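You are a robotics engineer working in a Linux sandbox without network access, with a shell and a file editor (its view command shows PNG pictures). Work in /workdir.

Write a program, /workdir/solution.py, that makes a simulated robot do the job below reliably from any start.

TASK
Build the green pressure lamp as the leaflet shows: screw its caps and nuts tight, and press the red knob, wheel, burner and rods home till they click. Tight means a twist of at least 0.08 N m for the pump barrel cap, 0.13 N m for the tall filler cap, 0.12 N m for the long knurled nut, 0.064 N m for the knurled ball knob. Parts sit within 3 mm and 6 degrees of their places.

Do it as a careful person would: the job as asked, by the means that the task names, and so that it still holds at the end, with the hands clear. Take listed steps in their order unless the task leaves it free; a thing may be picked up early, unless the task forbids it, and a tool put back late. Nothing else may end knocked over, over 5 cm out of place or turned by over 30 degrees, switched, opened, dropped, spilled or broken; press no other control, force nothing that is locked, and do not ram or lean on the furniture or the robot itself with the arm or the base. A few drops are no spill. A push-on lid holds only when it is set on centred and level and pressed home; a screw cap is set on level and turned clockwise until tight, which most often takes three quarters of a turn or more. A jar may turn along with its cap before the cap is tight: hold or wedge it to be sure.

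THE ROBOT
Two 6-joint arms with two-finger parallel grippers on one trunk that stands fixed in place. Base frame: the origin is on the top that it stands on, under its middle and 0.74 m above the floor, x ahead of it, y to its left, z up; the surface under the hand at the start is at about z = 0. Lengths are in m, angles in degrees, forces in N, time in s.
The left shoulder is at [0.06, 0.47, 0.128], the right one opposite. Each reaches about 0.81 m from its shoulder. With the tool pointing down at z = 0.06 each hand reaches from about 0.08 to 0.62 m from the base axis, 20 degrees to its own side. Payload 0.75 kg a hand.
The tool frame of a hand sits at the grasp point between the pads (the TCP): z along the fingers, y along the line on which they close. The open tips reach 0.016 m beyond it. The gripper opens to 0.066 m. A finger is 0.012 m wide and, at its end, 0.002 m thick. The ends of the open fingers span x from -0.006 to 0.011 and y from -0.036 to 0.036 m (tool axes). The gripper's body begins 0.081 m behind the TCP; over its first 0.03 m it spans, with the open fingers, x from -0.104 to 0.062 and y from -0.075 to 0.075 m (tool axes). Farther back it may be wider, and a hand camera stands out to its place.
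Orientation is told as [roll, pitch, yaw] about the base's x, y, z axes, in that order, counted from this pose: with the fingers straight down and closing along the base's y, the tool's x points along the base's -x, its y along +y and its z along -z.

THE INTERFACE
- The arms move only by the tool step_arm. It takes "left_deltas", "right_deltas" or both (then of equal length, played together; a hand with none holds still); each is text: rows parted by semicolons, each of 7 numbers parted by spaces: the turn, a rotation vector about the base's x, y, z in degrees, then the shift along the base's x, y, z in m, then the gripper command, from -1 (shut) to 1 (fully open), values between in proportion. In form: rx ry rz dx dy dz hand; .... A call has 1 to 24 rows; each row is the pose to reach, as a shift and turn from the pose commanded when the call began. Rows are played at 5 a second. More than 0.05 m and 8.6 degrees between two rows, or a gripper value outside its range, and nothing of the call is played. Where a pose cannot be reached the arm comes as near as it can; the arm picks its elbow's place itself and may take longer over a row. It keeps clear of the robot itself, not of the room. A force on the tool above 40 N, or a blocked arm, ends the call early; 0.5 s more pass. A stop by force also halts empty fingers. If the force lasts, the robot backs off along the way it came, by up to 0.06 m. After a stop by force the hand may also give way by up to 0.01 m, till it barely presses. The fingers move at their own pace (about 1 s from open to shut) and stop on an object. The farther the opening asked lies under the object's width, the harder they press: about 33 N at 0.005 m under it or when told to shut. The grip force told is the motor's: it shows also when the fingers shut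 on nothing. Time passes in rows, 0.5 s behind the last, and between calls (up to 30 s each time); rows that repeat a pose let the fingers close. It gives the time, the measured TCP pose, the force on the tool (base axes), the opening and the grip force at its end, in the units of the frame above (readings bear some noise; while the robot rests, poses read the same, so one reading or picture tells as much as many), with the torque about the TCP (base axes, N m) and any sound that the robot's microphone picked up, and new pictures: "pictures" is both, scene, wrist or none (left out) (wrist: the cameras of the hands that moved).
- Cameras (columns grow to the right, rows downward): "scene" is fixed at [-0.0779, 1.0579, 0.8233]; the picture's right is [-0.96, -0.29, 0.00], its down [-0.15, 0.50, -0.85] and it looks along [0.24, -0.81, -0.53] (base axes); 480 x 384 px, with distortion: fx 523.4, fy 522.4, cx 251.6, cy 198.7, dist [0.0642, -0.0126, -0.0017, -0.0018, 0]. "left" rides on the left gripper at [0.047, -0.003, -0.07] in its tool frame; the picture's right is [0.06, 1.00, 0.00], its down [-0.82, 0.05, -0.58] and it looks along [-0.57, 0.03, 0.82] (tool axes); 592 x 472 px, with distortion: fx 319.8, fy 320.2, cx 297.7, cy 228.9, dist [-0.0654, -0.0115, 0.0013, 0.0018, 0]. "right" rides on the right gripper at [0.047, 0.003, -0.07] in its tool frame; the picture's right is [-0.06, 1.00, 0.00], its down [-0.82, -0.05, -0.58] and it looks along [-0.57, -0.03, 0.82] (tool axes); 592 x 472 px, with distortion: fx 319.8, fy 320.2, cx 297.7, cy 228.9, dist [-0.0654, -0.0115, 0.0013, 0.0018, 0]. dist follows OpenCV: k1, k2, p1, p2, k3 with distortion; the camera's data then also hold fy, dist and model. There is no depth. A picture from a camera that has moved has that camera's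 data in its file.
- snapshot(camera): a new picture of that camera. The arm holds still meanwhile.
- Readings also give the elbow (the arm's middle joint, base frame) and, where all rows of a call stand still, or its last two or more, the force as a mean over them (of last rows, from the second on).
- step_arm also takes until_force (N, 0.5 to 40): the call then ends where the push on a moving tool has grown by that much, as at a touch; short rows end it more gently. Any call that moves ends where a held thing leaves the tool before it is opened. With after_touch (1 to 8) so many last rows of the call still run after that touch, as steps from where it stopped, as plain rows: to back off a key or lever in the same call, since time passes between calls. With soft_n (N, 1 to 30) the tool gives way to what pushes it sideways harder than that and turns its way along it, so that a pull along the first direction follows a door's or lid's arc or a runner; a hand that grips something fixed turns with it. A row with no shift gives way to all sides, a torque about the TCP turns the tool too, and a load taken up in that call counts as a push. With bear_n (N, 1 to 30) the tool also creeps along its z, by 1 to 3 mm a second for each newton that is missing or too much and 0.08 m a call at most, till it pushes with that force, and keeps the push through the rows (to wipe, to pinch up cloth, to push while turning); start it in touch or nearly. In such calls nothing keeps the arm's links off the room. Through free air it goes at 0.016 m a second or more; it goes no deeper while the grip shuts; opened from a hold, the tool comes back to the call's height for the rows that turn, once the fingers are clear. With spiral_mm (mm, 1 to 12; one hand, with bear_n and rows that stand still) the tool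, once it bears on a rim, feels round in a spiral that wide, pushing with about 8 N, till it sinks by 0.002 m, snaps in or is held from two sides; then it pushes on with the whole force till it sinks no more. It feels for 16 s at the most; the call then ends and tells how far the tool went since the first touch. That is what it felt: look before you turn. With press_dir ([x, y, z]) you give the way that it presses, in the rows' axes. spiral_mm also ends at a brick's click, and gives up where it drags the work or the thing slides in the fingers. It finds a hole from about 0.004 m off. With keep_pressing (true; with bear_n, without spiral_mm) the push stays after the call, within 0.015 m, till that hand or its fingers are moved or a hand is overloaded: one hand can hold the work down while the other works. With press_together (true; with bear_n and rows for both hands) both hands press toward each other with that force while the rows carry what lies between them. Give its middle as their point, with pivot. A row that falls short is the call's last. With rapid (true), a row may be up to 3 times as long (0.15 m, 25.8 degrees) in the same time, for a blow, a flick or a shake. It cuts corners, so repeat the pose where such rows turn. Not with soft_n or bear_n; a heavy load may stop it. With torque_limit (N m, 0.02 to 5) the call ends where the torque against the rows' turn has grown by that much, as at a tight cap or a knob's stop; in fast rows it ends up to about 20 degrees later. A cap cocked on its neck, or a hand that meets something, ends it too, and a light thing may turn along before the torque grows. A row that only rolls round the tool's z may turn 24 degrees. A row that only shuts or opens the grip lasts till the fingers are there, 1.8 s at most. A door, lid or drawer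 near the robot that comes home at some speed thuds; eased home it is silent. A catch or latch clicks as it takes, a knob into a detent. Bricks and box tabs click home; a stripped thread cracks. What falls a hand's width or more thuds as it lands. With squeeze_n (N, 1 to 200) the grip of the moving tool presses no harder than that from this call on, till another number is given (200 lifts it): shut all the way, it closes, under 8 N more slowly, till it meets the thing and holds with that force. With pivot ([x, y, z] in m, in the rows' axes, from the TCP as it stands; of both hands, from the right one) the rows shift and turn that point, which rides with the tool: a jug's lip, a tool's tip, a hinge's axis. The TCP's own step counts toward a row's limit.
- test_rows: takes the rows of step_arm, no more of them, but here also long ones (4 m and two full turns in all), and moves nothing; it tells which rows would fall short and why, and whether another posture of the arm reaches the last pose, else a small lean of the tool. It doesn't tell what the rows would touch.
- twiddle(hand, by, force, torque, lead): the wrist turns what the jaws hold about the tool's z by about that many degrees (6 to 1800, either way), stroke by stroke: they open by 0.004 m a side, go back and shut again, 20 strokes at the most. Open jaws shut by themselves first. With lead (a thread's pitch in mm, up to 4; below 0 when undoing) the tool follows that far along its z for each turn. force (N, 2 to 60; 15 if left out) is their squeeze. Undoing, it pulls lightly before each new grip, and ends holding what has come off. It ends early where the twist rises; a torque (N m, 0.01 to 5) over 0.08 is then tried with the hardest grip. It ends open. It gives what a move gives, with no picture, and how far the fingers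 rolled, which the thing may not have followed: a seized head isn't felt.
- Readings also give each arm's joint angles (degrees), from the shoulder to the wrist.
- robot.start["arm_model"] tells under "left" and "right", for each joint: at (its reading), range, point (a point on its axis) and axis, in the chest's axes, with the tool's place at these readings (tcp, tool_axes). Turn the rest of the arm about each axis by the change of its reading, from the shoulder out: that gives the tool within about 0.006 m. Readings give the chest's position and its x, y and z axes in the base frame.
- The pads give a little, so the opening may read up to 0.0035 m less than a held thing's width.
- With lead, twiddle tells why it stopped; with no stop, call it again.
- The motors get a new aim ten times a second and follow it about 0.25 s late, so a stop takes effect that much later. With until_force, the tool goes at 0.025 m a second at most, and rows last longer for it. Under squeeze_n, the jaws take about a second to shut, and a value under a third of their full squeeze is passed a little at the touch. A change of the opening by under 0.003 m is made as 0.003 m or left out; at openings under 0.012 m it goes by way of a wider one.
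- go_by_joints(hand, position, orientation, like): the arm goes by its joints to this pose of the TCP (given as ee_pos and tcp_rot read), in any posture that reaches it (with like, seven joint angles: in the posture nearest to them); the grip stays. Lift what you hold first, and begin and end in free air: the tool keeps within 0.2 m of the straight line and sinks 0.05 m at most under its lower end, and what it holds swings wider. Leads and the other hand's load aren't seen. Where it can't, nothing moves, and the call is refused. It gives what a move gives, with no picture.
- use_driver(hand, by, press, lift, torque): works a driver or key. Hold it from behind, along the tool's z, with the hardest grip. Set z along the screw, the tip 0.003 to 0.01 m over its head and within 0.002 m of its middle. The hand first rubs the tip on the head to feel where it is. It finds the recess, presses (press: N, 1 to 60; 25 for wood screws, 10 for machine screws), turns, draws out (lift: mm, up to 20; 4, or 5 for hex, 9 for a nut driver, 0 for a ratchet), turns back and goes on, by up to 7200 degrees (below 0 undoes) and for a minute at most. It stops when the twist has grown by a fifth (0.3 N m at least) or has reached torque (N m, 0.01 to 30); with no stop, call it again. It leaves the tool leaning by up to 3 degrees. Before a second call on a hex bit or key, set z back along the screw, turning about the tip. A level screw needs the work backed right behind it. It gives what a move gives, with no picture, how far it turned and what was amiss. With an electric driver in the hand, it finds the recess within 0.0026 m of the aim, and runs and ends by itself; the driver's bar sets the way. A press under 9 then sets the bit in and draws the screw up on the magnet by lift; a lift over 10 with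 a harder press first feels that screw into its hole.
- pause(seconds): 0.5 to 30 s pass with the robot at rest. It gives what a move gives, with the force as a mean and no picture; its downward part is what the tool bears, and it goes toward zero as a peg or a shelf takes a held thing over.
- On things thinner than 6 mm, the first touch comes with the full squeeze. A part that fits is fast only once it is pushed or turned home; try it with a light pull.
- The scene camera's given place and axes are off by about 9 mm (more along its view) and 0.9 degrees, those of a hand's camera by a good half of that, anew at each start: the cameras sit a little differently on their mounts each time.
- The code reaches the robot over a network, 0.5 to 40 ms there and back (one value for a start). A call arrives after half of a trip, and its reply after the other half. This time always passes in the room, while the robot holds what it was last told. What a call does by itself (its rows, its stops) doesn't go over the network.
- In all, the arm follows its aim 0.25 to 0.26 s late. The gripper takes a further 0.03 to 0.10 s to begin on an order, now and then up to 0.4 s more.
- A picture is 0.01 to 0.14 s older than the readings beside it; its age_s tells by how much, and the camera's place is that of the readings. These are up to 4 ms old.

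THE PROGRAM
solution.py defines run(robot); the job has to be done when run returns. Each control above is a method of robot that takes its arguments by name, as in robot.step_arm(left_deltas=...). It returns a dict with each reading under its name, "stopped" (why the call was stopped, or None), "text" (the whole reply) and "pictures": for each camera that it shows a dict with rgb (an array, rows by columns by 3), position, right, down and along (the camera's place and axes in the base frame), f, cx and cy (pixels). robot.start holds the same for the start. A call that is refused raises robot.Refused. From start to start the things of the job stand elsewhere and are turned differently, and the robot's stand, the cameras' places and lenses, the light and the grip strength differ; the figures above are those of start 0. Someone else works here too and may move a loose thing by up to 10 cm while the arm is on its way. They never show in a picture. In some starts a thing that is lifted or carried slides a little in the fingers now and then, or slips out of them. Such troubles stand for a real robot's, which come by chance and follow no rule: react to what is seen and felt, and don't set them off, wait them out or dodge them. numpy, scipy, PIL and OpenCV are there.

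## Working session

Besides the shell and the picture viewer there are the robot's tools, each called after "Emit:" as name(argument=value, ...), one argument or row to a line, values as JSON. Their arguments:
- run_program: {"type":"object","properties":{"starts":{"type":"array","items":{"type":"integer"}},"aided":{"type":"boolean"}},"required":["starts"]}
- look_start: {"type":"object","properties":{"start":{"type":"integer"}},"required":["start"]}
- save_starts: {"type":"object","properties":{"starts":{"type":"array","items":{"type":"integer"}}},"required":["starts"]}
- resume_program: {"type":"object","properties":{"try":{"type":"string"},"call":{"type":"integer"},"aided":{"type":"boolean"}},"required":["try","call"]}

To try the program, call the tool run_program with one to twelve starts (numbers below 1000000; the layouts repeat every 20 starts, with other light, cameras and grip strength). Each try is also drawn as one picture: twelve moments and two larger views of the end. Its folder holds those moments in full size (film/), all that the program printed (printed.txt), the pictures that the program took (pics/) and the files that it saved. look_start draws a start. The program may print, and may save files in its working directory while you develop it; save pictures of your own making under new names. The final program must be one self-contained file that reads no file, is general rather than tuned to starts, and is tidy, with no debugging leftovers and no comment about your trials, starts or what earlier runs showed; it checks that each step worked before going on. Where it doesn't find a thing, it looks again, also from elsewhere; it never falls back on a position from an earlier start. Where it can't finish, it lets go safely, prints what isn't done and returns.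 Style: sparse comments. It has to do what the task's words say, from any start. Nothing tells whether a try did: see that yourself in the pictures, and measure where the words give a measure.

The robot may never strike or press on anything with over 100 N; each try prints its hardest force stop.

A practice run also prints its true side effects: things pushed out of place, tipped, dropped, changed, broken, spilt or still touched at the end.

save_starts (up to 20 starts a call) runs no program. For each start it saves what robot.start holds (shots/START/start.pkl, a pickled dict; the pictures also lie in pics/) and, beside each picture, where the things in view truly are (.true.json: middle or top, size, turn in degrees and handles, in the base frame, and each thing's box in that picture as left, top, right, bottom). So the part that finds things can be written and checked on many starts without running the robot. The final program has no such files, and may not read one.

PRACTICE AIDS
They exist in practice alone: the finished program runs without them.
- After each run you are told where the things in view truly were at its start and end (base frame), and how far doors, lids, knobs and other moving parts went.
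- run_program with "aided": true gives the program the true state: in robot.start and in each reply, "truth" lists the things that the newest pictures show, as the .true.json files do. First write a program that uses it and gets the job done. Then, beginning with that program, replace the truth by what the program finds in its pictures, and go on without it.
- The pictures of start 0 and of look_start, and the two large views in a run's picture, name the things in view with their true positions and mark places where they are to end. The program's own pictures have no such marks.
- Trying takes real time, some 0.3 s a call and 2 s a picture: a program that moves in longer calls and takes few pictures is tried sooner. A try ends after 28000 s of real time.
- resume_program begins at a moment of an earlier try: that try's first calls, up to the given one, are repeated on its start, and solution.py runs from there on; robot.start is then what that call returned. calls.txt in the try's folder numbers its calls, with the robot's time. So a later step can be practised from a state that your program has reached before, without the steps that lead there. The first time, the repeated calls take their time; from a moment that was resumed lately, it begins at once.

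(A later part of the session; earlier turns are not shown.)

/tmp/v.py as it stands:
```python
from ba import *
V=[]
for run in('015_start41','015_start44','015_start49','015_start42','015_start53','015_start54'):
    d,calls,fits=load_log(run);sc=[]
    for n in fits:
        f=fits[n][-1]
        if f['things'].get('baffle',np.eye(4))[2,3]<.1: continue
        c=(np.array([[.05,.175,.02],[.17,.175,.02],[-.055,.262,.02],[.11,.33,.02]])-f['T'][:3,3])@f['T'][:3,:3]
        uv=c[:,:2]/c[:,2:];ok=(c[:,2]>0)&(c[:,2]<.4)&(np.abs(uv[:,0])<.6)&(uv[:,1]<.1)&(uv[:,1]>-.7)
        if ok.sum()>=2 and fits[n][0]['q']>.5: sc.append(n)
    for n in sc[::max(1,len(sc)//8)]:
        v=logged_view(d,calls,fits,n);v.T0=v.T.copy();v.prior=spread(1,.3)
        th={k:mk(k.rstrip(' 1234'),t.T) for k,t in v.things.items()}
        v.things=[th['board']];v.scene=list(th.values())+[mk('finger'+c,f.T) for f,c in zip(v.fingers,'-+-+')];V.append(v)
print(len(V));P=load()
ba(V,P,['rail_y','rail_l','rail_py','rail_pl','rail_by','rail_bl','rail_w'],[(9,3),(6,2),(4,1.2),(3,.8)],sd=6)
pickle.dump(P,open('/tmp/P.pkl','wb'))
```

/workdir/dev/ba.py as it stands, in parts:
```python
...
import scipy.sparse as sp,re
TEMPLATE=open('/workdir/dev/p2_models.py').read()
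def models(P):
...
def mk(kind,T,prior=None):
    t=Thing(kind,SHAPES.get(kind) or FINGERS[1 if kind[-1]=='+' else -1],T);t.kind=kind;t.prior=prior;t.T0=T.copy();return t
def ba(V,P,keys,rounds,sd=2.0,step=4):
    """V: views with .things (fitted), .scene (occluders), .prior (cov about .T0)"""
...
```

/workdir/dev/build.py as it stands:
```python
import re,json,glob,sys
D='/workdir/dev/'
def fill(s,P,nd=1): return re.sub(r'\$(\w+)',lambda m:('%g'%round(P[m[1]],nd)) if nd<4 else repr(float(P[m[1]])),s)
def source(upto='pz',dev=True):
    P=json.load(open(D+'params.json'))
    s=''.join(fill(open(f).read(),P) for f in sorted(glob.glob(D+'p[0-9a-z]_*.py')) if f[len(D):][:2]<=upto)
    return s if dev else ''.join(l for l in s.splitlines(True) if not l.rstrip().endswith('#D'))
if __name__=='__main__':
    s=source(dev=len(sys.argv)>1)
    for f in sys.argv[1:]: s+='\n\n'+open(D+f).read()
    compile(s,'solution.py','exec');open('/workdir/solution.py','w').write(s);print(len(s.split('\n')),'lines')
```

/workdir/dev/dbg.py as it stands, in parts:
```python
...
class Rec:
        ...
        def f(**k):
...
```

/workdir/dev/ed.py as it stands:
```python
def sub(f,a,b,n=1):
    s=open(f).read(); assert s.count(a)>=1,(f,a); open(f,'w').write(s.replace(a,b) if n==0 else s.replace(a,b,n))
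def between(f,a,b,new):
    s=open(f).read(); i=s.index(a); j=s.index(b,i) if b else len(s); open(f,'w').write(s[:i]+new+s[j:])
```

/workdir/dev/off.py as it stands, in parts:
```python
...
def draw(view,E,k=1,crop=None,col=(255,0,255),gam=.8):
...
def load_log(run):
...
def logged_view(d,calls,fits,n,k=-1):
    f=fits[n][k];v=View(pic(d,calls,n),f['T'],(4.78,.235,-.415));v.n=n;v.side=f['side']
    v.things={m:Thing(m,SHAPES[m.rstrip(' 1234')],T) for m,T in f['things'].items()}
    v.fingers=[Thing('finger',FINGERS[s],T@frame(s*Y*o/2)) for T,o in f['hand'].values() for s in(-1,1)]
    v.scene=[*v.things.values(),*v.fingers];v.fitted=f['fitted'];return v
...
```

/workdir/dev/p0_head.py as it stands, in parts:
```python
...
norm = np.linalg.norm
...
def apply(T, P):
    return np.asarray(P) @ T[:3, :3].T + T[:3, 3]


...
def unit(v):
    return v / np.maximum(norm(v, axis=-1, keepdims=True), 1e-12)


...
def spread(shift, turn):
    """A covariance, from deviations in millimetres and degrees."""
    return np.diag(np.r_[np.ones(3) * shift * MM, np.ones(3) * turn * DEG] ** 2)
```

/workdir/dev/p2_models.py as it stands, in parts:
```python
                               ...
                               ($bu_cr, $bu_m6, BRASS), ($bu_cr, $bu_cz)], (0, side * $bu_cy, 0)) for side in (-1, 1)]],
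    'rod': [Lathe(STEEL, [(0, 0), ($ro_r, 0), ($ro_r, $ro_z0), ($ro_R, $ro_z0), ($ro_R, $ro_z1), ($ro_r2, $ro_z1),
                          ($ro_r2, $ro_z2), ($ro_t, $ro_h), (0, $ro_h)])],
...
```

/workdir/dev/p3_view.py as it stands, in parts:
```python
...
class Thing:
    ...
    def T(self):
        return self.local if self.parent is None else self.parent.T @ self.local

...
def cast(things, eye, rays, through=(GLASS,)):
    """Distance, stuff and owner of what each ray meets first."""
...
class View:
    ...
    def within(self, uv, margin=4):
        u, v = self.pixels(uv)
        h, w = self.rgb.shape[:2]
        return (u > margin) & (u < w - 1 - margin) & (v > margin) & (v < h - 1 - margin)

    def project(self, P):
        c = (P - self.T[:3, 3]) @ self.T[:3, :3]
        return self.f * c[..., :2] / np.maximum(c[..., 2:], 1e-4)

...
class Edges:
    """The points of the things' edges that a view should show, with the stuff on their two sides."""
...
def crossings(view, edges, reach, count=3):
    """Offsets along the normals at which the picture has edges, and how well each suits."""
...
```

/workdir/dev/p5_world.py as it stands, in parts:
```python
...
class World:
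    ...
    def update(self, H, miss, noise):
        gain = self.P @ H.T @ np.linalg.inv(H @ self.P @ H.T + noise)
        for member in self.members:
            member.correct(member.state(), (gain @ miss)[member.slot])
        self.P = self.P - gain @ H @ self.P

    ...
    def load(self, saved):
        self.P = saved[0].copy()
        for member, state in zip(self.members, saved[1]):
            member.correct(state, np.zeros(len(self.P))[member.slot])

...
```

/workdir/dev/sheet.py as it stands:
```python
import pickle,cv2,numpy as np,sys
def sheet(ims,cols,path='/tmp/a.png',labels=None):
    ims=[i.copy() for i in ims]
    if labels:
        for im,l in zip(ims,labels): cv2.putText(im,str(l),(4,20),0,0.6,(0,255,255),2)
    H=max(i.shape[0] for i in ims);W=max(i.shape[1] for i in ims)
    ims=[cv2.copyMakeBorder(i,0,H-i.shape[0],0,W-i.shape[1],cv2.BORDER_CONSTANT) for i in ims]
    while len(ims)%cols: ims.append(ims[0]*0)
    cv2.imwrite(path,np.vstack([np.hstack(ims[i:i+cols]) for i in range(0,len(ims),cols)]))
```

```bash
cd /workdir/dev; sed -i "s/,'rail_w'\],/],/; s/print(len(V));P=load()/print(len(V));P=load();P.update(rail_pl=110,rail_bl=56)/" /tmp/v.py; cat >> /tmp/v.py <<'E'
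S=[]
for p in([.055,.2,.02],[.055,.15,.02],[.165,.15,.02],[-.03,.25,.02],[-.08,.25,.02],[.05,.305,.02]):
    p=np.array(p);c=[]
    for v in V:
        eye=v.T[:3,3]
        if (p-eye)@v.T[:3,2]>0 and v.within(v.project(p[None]),30)[0] and cast(v.scene,eye,unit(p-eye)[None])[0][0]>norm(p-eye)-.01: c.append((norm(p-eye),id(v),v))
    for _,_,v in sorted(c)[:2]: S.append(draw(v,Edges(v,v.things,v.scene,3),4,(p,200)))
sheet(S,4)
E
OMP_NUM_THREADS=1 PYTHONPATH=$PYTHONPATH:. python /tmp/v.py
```

```text
63
round 9 3 q 0.743
round 6 2 q 0.7
round 4 1.2 q 0.624
round 3 0.8 q 0.601
rail_y 26.0>27.06(0.04)  rail_l 127.1>126.80(0.15)  rail_py 24.4>28.01(0.03)  rail_pl 110.0>110.14(0.14)  rail_by 12.3>16.39(0.04)  rail_bl 56.0>56.05(0.12)
```

View /tmp/a.png

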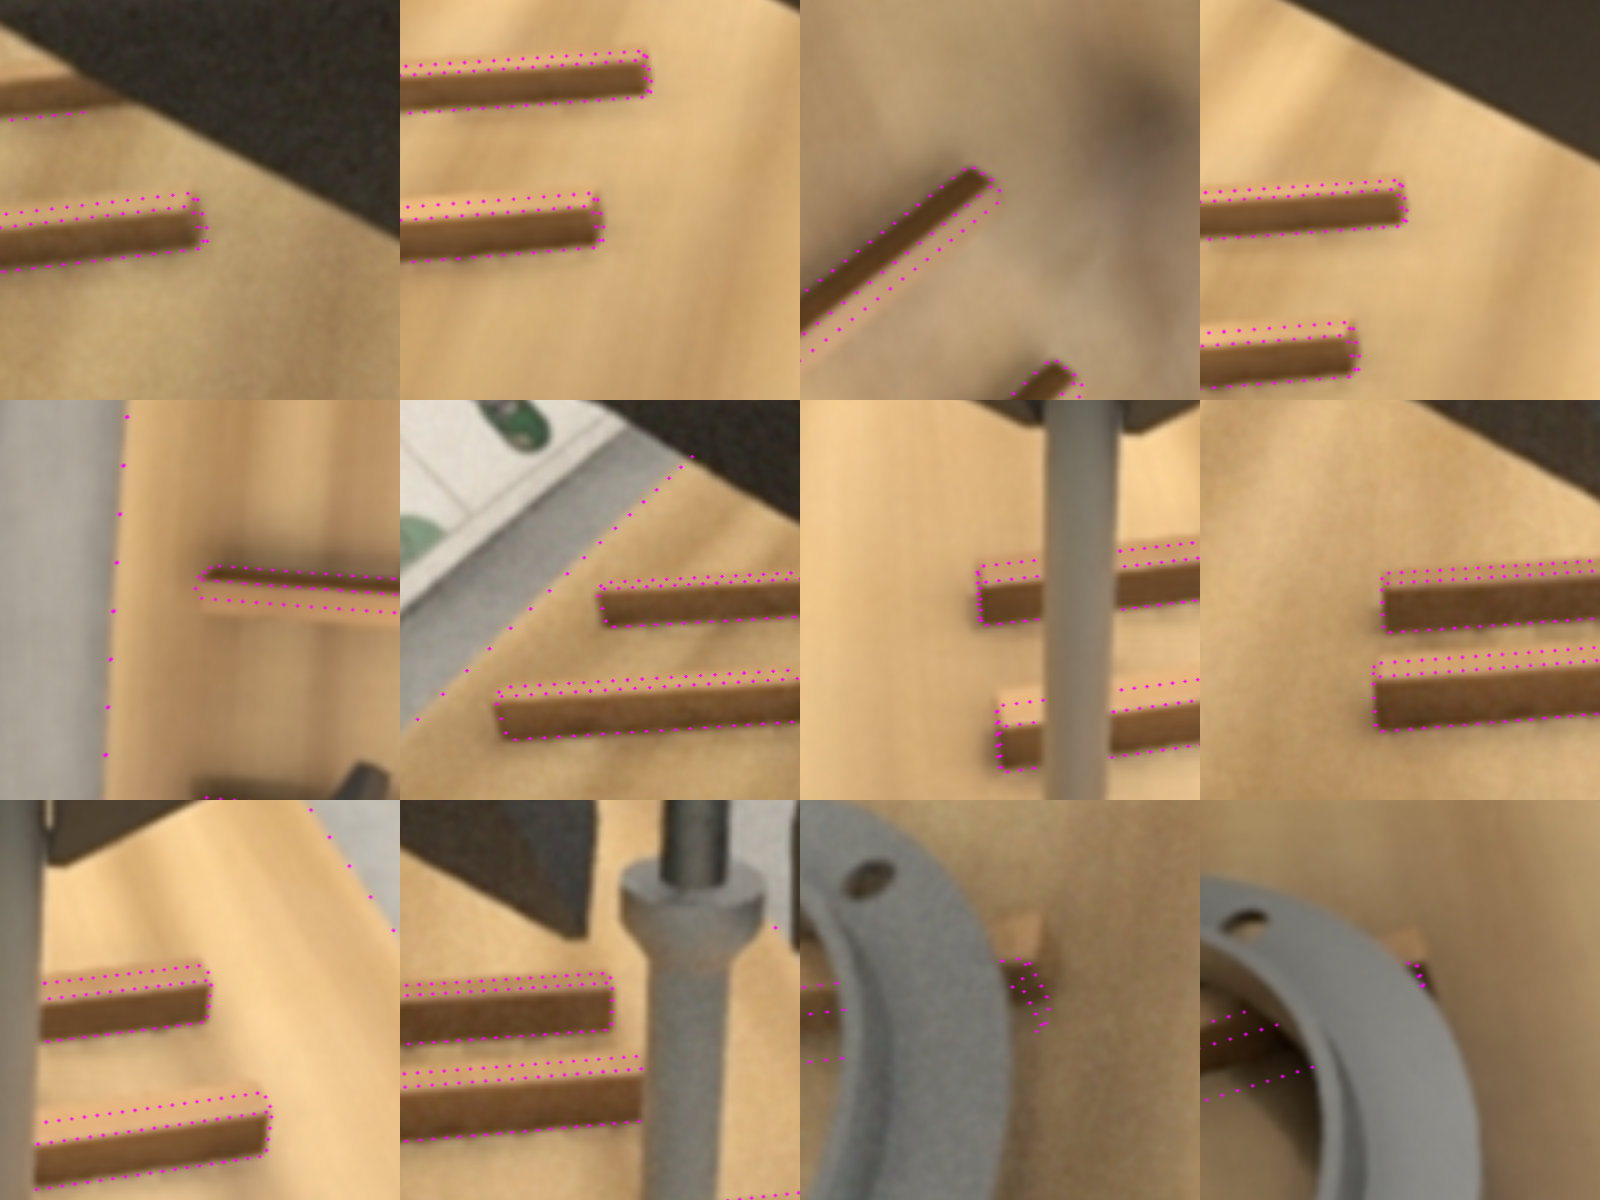

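```bash
cd /workdir/dev; sed -i "s/P.update(rail_pl=110,rail_bl=56)/P.update(rail_pl=110,rail_bl=56,rail_w=8,rail_py=28,rail_by=16,rail_y=30)/; s/'rail_bl'\],\[(9,3),(6,2),/'rail_bl','rail_w'],[(5,1.6),/" /tmp/v.py; OMP_NUM_THREADS=1 PYTHONPATH=$PYTHONPATH:. python /tmp/v.py
```

```text
63
round 5 1.6 q 0.73
round 4 1.2 q 0.714
round 3 0.8 q 0.696
rail_y 30.0>32.02(0.03)  rail_l 127.1>129.24(0.10)  rail_py 28.0>27.95(0.03)  rail_pl 110.0>109.58(0.13)  rail_by 16.0>15.97(0.04)  rail_bl 56.0>55.69(0.11)  rail_w 8.0>7.50(0.03)
```

View /tmp/a.png

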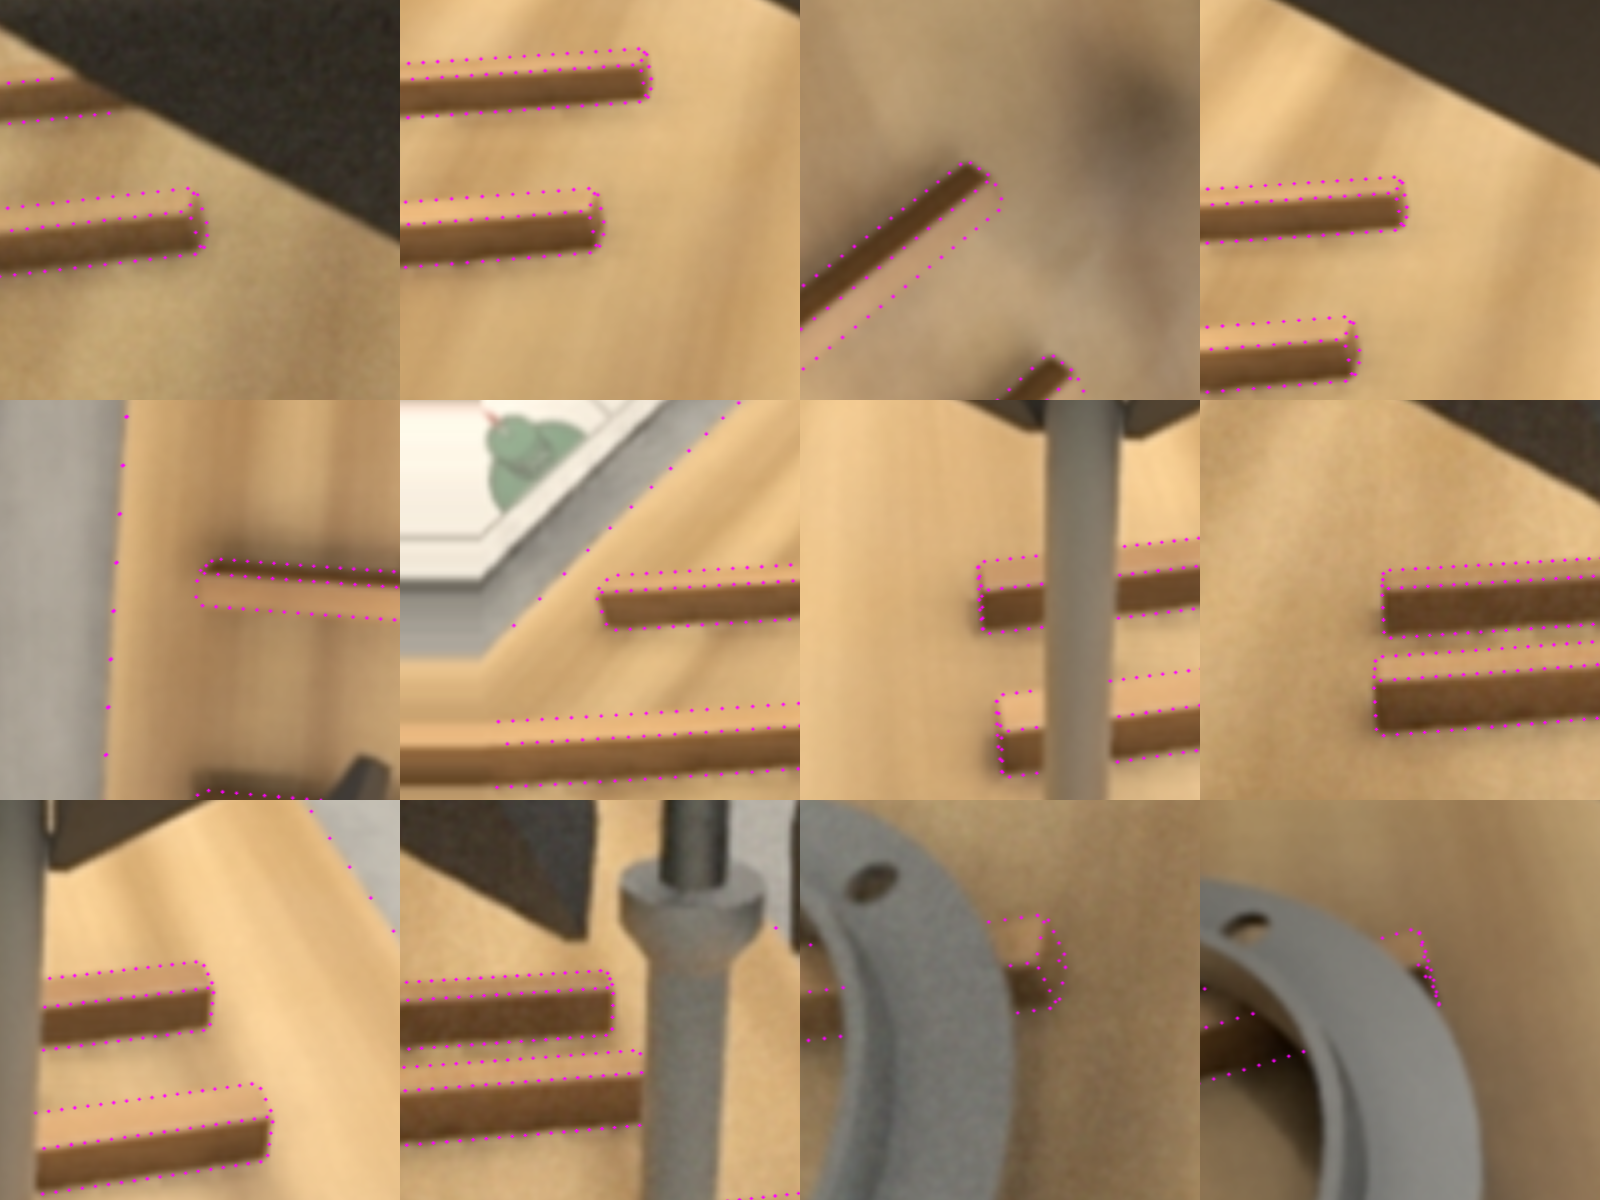

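```bash
cd /workdir/dev; python - <<'E'
import json
P=json.load(open('params.json'));P.update(rail_y=32,rail_l=129.5,rail_py=28,rail_pl=109.7,rail_by=16,rail_bl=55.8,rail_w=7.6);json.dump(P,open('params.json','w'),indent=0)
E
cat > /tmp/v.py <<'E'
from off import *
import collections
H=collections.defaultdict(lambda:np.zeros(3))
for run in('015_start41','015_start44','015_start49','015_start54'):
    d,calls,fits=load_log(run)
    ns=[n for n in fits if fits[n][0]['q']>.42]
    for n in ns[::7]:
        v=logged_view(d,calls,fits,n);th=list(v.things.values())
        E=Edges(v,th,v.scene,5);off,mer=crossings(v,E,4)
        w=(mer*np.exp(-.5*(off/.8)**2)).sum(1);h=w/(w+.15);strong=mer.max(1)>.5;at=0
        for t,s,tags in E.source:
            rows=np.flatnonzero((E.index>=at)&(E.index<at+len(tags)));at+=len(tags)
            H[t.name.rstrip(' 1234'),[id(x) for x in t.shapes].index(id(s))]+=len(rows),h[rows].sum(),strong[rows].sum()
o=collections.defaultdict(list)
for (n,i),(c,h,s) in sorted(H.items()):
    if c>30:o[n].append('%d:%.2f/%.1f'%(i,h/c,s/c))
for n in o: print(n,*o[n])
E
OMP_NUM_THREADS=1 PYTHONPATH=$PYTHONPATH:. python /tmp/v.py
```

```text
baffle 0:0.65/0.7 1:0.66/0.7
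ball 0:0.51/0.7
board 0:0.77/0.9 1:0.66/0.8 2:0.78/0.9 3:0.69/0.7 4:0.74/0.9 5:0.70/0.8 6:0.80/1.0 7:0.67/0.8 8:0.63/1.0 9:0.78/0.9 10:0.80/1.0 11:0.73/0.8 12:0.82/1.0 13:0.75/0.8 14:0.79/1.0 15:0.66/0.7 16:0.82/1.0 17:0.67/0.7 18:0.31/0.8 19:0.43/0.7 20:0.49/0.7 21:0.61/0.8 22:0.54/0.6 23:0.68/0.8 24:0.65/0.9 25:0.59/0.7 26:0.65/0.8
burner 0:0.61/0.7 1:0.68/0.8 2:0.49/0.7 3:0.41/0.7 4:0.61/0.7 5:0.38/0.6 6:0.43/0.6
collar 0:0.70/0.8
filler cap 0:0.60/0.7
generator 0:0.69/0.8
globe 0:0.60/0.7
hood 0:0.61/0.6
knob 0:0.57/0.6
nut 0:0.57/0.7
plate 0:0.55/0.7 1:0.65/0.6 2:0.64/0.7 3:0.63/0.7 4:0.63/0.7 5:0.65/0.7
plunger 0:0.62/0.7
pump cap 0:0.55/0.7
ring 0:0.61/0.6 1:0.71/0.9 2:0.70/0.9 4:0.63/0.7
rod 0:0.67/0.8
strainer 0:0.68/0.8
tank 0:0.56/0.6 1:0.64/0.8 2:0.66/0.8 3:0.60/0.7 4:0.64/0.8 5:0.62/0.7
wheel 0:0.63/0.7
```

```bash
cd /workdir/dev; cat > /tmp/v2.py <<'E'
from ba import *
V=[]
for run in('015_start41','015_start42','015_start53','015_start40'):
    d,calls,fits=load_log(run)
    ns=[n for n in fits if fits[n][-1]['fitted']==['ball']]
    for n in ns[:14]+ns[14::12]:
        if n+1 in ns or n-1 not in ns:
            grp=[m for m in(n,n+1) if m in ns];th={k:mk(k.rstrip(' 1234'),T,spread(1.5,1.5) if k=='ball' else None) for k,T in fits[n][-1]['things'].items()}
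            for m in grp:
                v=logged_view(d,calls,fits,m);v.T0=v.T.copy();v.prior=spread(.3,.1);v.th=th
                v.things=[th['ball']];v.scene=list(th.values())+[mk('finger'+c,f.T) for f,c in zip(v.fingers,'-+-+')];V.append(v)
print(len(V));P=load()
ba(V,P,[k for k in P if k.startswith('ba_') and k!='ba_R2'],[(6,2),(4,1.2),(3,.8),(3,.8)],sd=1.5,step=3)
pickle.dump(P,open('/tmp/P.pkl','wb'))
sheet([draw(v,Edges(v,v.things,v.scene,3),3.5,(apply(v.th['ball'].T,Z*.011),160)) for v in V[::max(1,len(V)//18)][:18]],6)
E
OMP_NUM_THREADS=1 PYTHONPATH=$PYTHONPATH:. python /tmp/v2.py
```

```text
46
round 6 2 q 0.647
round 4 1.2 q 0.607
round 3 0.8 q 0.583
round 3 0.8 q 0.583
ba_R 12.5>12.40(0.02)  ba_h 22.5>22.50(1.50)  ba_r 9.0>9.13(0.02)  ba_b 8.0>7.90(0.07)  ba_R0 11.0>7.81(0.07)  ba_z0 2.0>2.00(1.50)  ba_z1 3.2>-0.06(0.09)  ba_z2 5.5>6.58(0.08)  ba_z3 17.0>16.96(0.09)  ba_z4 21.5>21.56(0.07)
```

View /tmp/a.png

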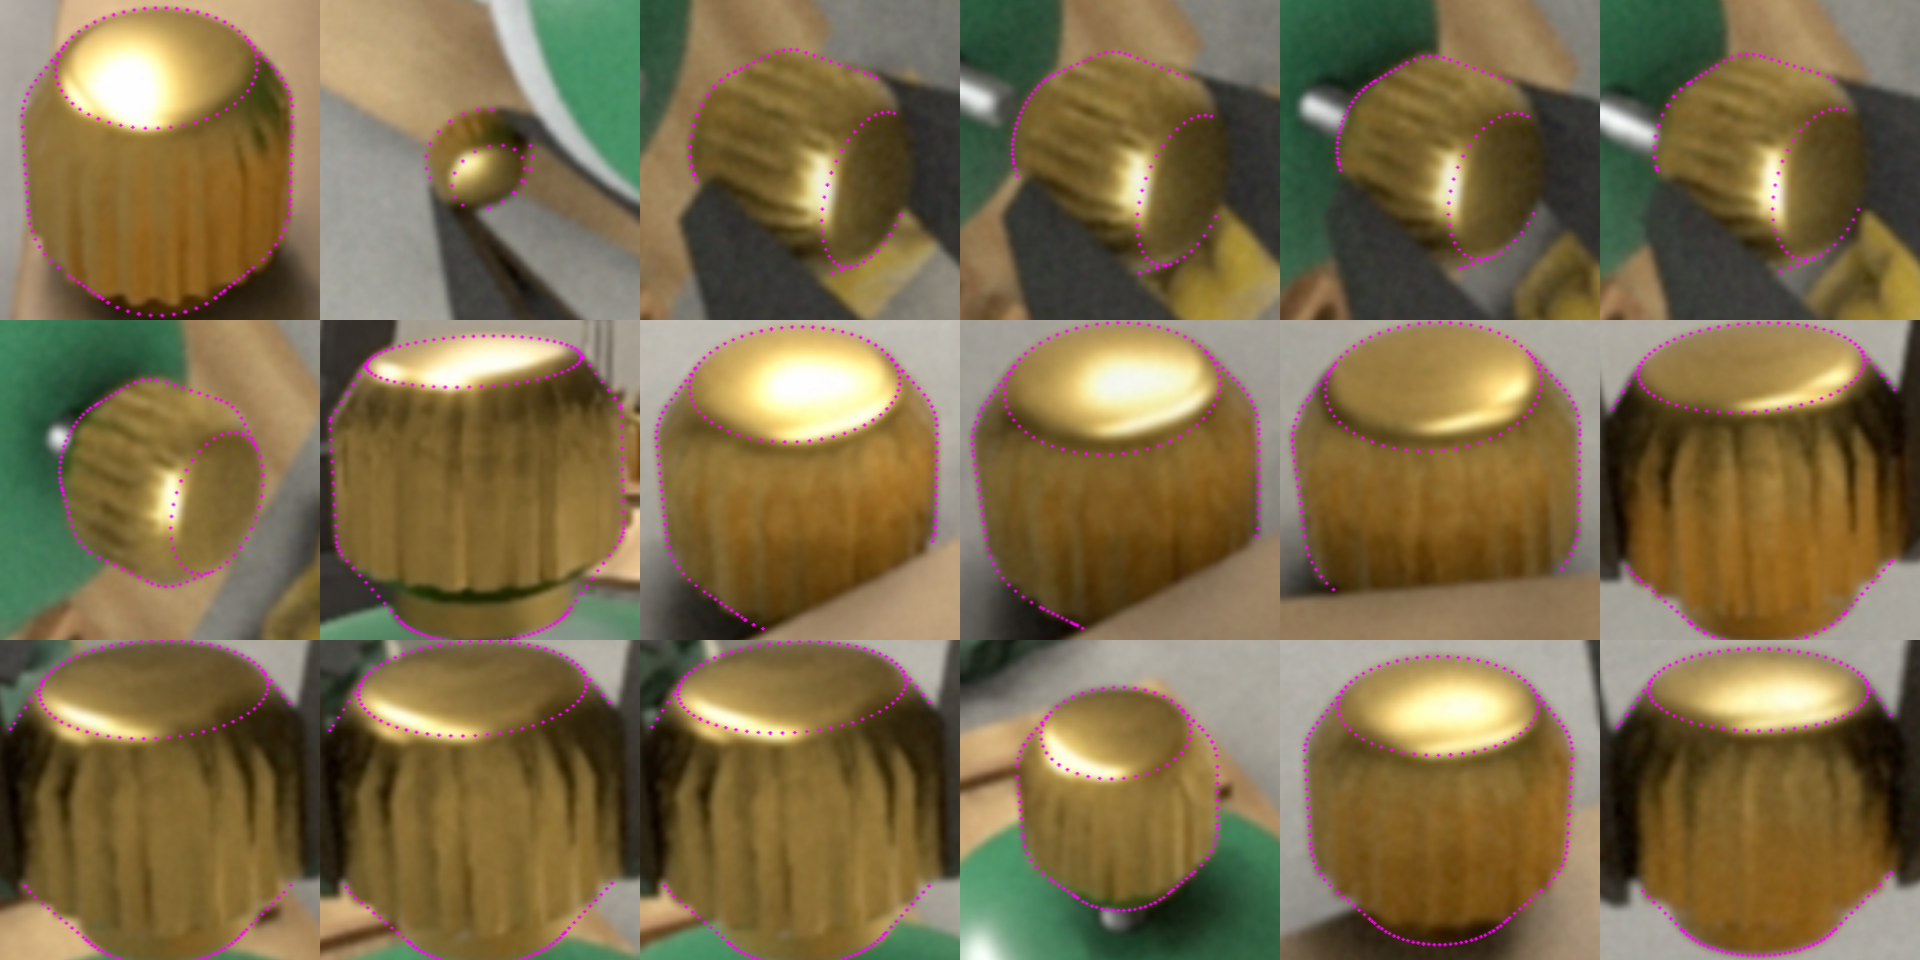

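```bash
cd /workdir/dev; python - <<'E'
import json
from ed import *
P=json.load(open('params.json'));P.update(ba_R=12.4,ba_r=9.1,ba_b=7.7,ba_z0=3,ba_R0=11,ba_z1=4.6,ba_z2=7.2,ba_z3=17,ba_z4=21.6,ba_h=22,ro_zc=78.5);json.dump(P,open('params.json','w'),indent=0)
sub('p2_models.py','($ro_r, $ro_z0), ($ro_R, $ro_z0)','($ro_r, $ro_zc), ($ro_R, $ro_z0)')
E
cat > /tmp/v.py <<'E'
from ba import *
V=[]
for run in('015_start41','015_start44','015_start49','015_start42','015_start53','015_start54'):
    d,calls,fits=load_log(run)
    sc=[n for n in fits if fits[n][0]['q']>.5]
    for n in sc[::len(sc)//16]:
        v=logged_view(d,calls,fits,n);v.T0=v.T.copy();v.prior=spread(.7,.2)
        th={k:mk(k.rstrip(' 1234'),t.T) for k,t in v.things.items()}
        v.things=[th[k] for k in th if k in('board','tank') or k[:3]=='rod'];v.scene=list(th.values())+[mk('finger'+c,f.T) for f,c in zip(v.fingers,'-+-+')];V.append(v)
print(len(V));P=load()
ba(V,P,[k for k in P if k[:3] in('cl_','ro_')]+['bx','bl','bw'],[(7,2.2),(5,1.6),(4,1.2),(3,.8)],sd=3)
pickle.dump(P,open('/tmp/P.pkl','wb'))
S=[]
for p in([.086,0,.02],[-.043,.0745,.02],[-.043,-.0745,.02],[.042,-.042,.195]):
    p=np.array(p);c=[]
    for v in V:
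        eye=v.T[:3,3]
        if (p-eye)@v.T[:3,2]>0 and v.within(v.project(p[None]),30)[0] and abs(cast(v.scene,eye,unit(p-eye)[None])[0][0]-norm(p-eye))<.012: c.append((norm(p-eye),id(v),v))
    for _,_,v in sorted(c)[:8:2]: S.append(draw(v,Edges(v,v.things,v.scene,3),3.5,(p,180)))
sheet(S,4)
E
OMP_NUM_THREADS=1 PYTHONPATH=$PYTHONPATH:. python /tmp/v.py
```

```text
102Traceback (most recent call last):
  File "/tmp/v.py", line 11, in <module>
    ba(V,P,[k for k in P if k[:3] in('cl_','ro_')]+['bx','bl','bw'],[(7,2.2),(5,1.6),(4,1.2),(3,.8)],sd=3)
    ~~^^^^^^^^^^^^^^^^^^^^^^^^^^^^^^^^^^^^^^^^^^^^^^^^^^^^^^^^^^^^^^^^^^^^^^^^^^^^^^^^^^^^^^^^^^^^^^^^^^^^
  File "/workdir/dev/ba.py", line 26, in ba
    E=Edges(v,v.things,v.scene,step);off,mer=crossings(v,E,reach)
                                             ~~~~~~~~~^^^^^^^^^^^
  File "<string>", line 486, in crossings
  File "<string>", line 425, in sample
cv2.error: OpenCV(4.12.0) /io/opencv/modules/imgproc/src/imgwarp.cpp:1703: error: (-215:Assertion failed) !_map1.empty() in function 'remap'
```

View /tmp/a.png

```text
The path /tmp/a.png does not exist. Please provide a valid path.
```

```bash
cd /workdir/dev; sed -i 's/^print(len(V));P=load()/V=[v for v in V if len(Edges(v,v.things,v.scene).P)>40];print(len(V));P=load()/' /tmp/v.py; OMP_NUM_THREADS=1 PYTHONPATH=$PYTHONPATH:. python /tmp/v.py
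```

```text
97
round 7 2.2 q 0.716
round 5 1.6 q 0.682
round 4 1.2 q 0.643
round 3 0.8 q 0.617
cl_a 120.0>120.26(0.04)  cl_d 86.0>87.33(0.05)  cl_l 33.1>34.64(0.11)  cl_w 14.3>14.58(0.10)  cl_z 23.4>25.20(0.08)  ro_R 5.3>5.16(0.03)  ro_h 93.8>94.06(0.06)  ro_r 3.0>2.95(0.01)  ro_r2 2.3>2.36(0.02)  ro_t 0.8>0.74(0.04)  ro_z0 81.8>82.10(0.15)  ro_z1 84.8>84.97(0.05)  ro_z2 90.9>90.90(0.16)  ro_zc 78.5>78.65(0.16)  bx 29.6>29.69(0.03)  bl 318.7>318.82(0.06)  bw 819.0>819.32(0.09)
```

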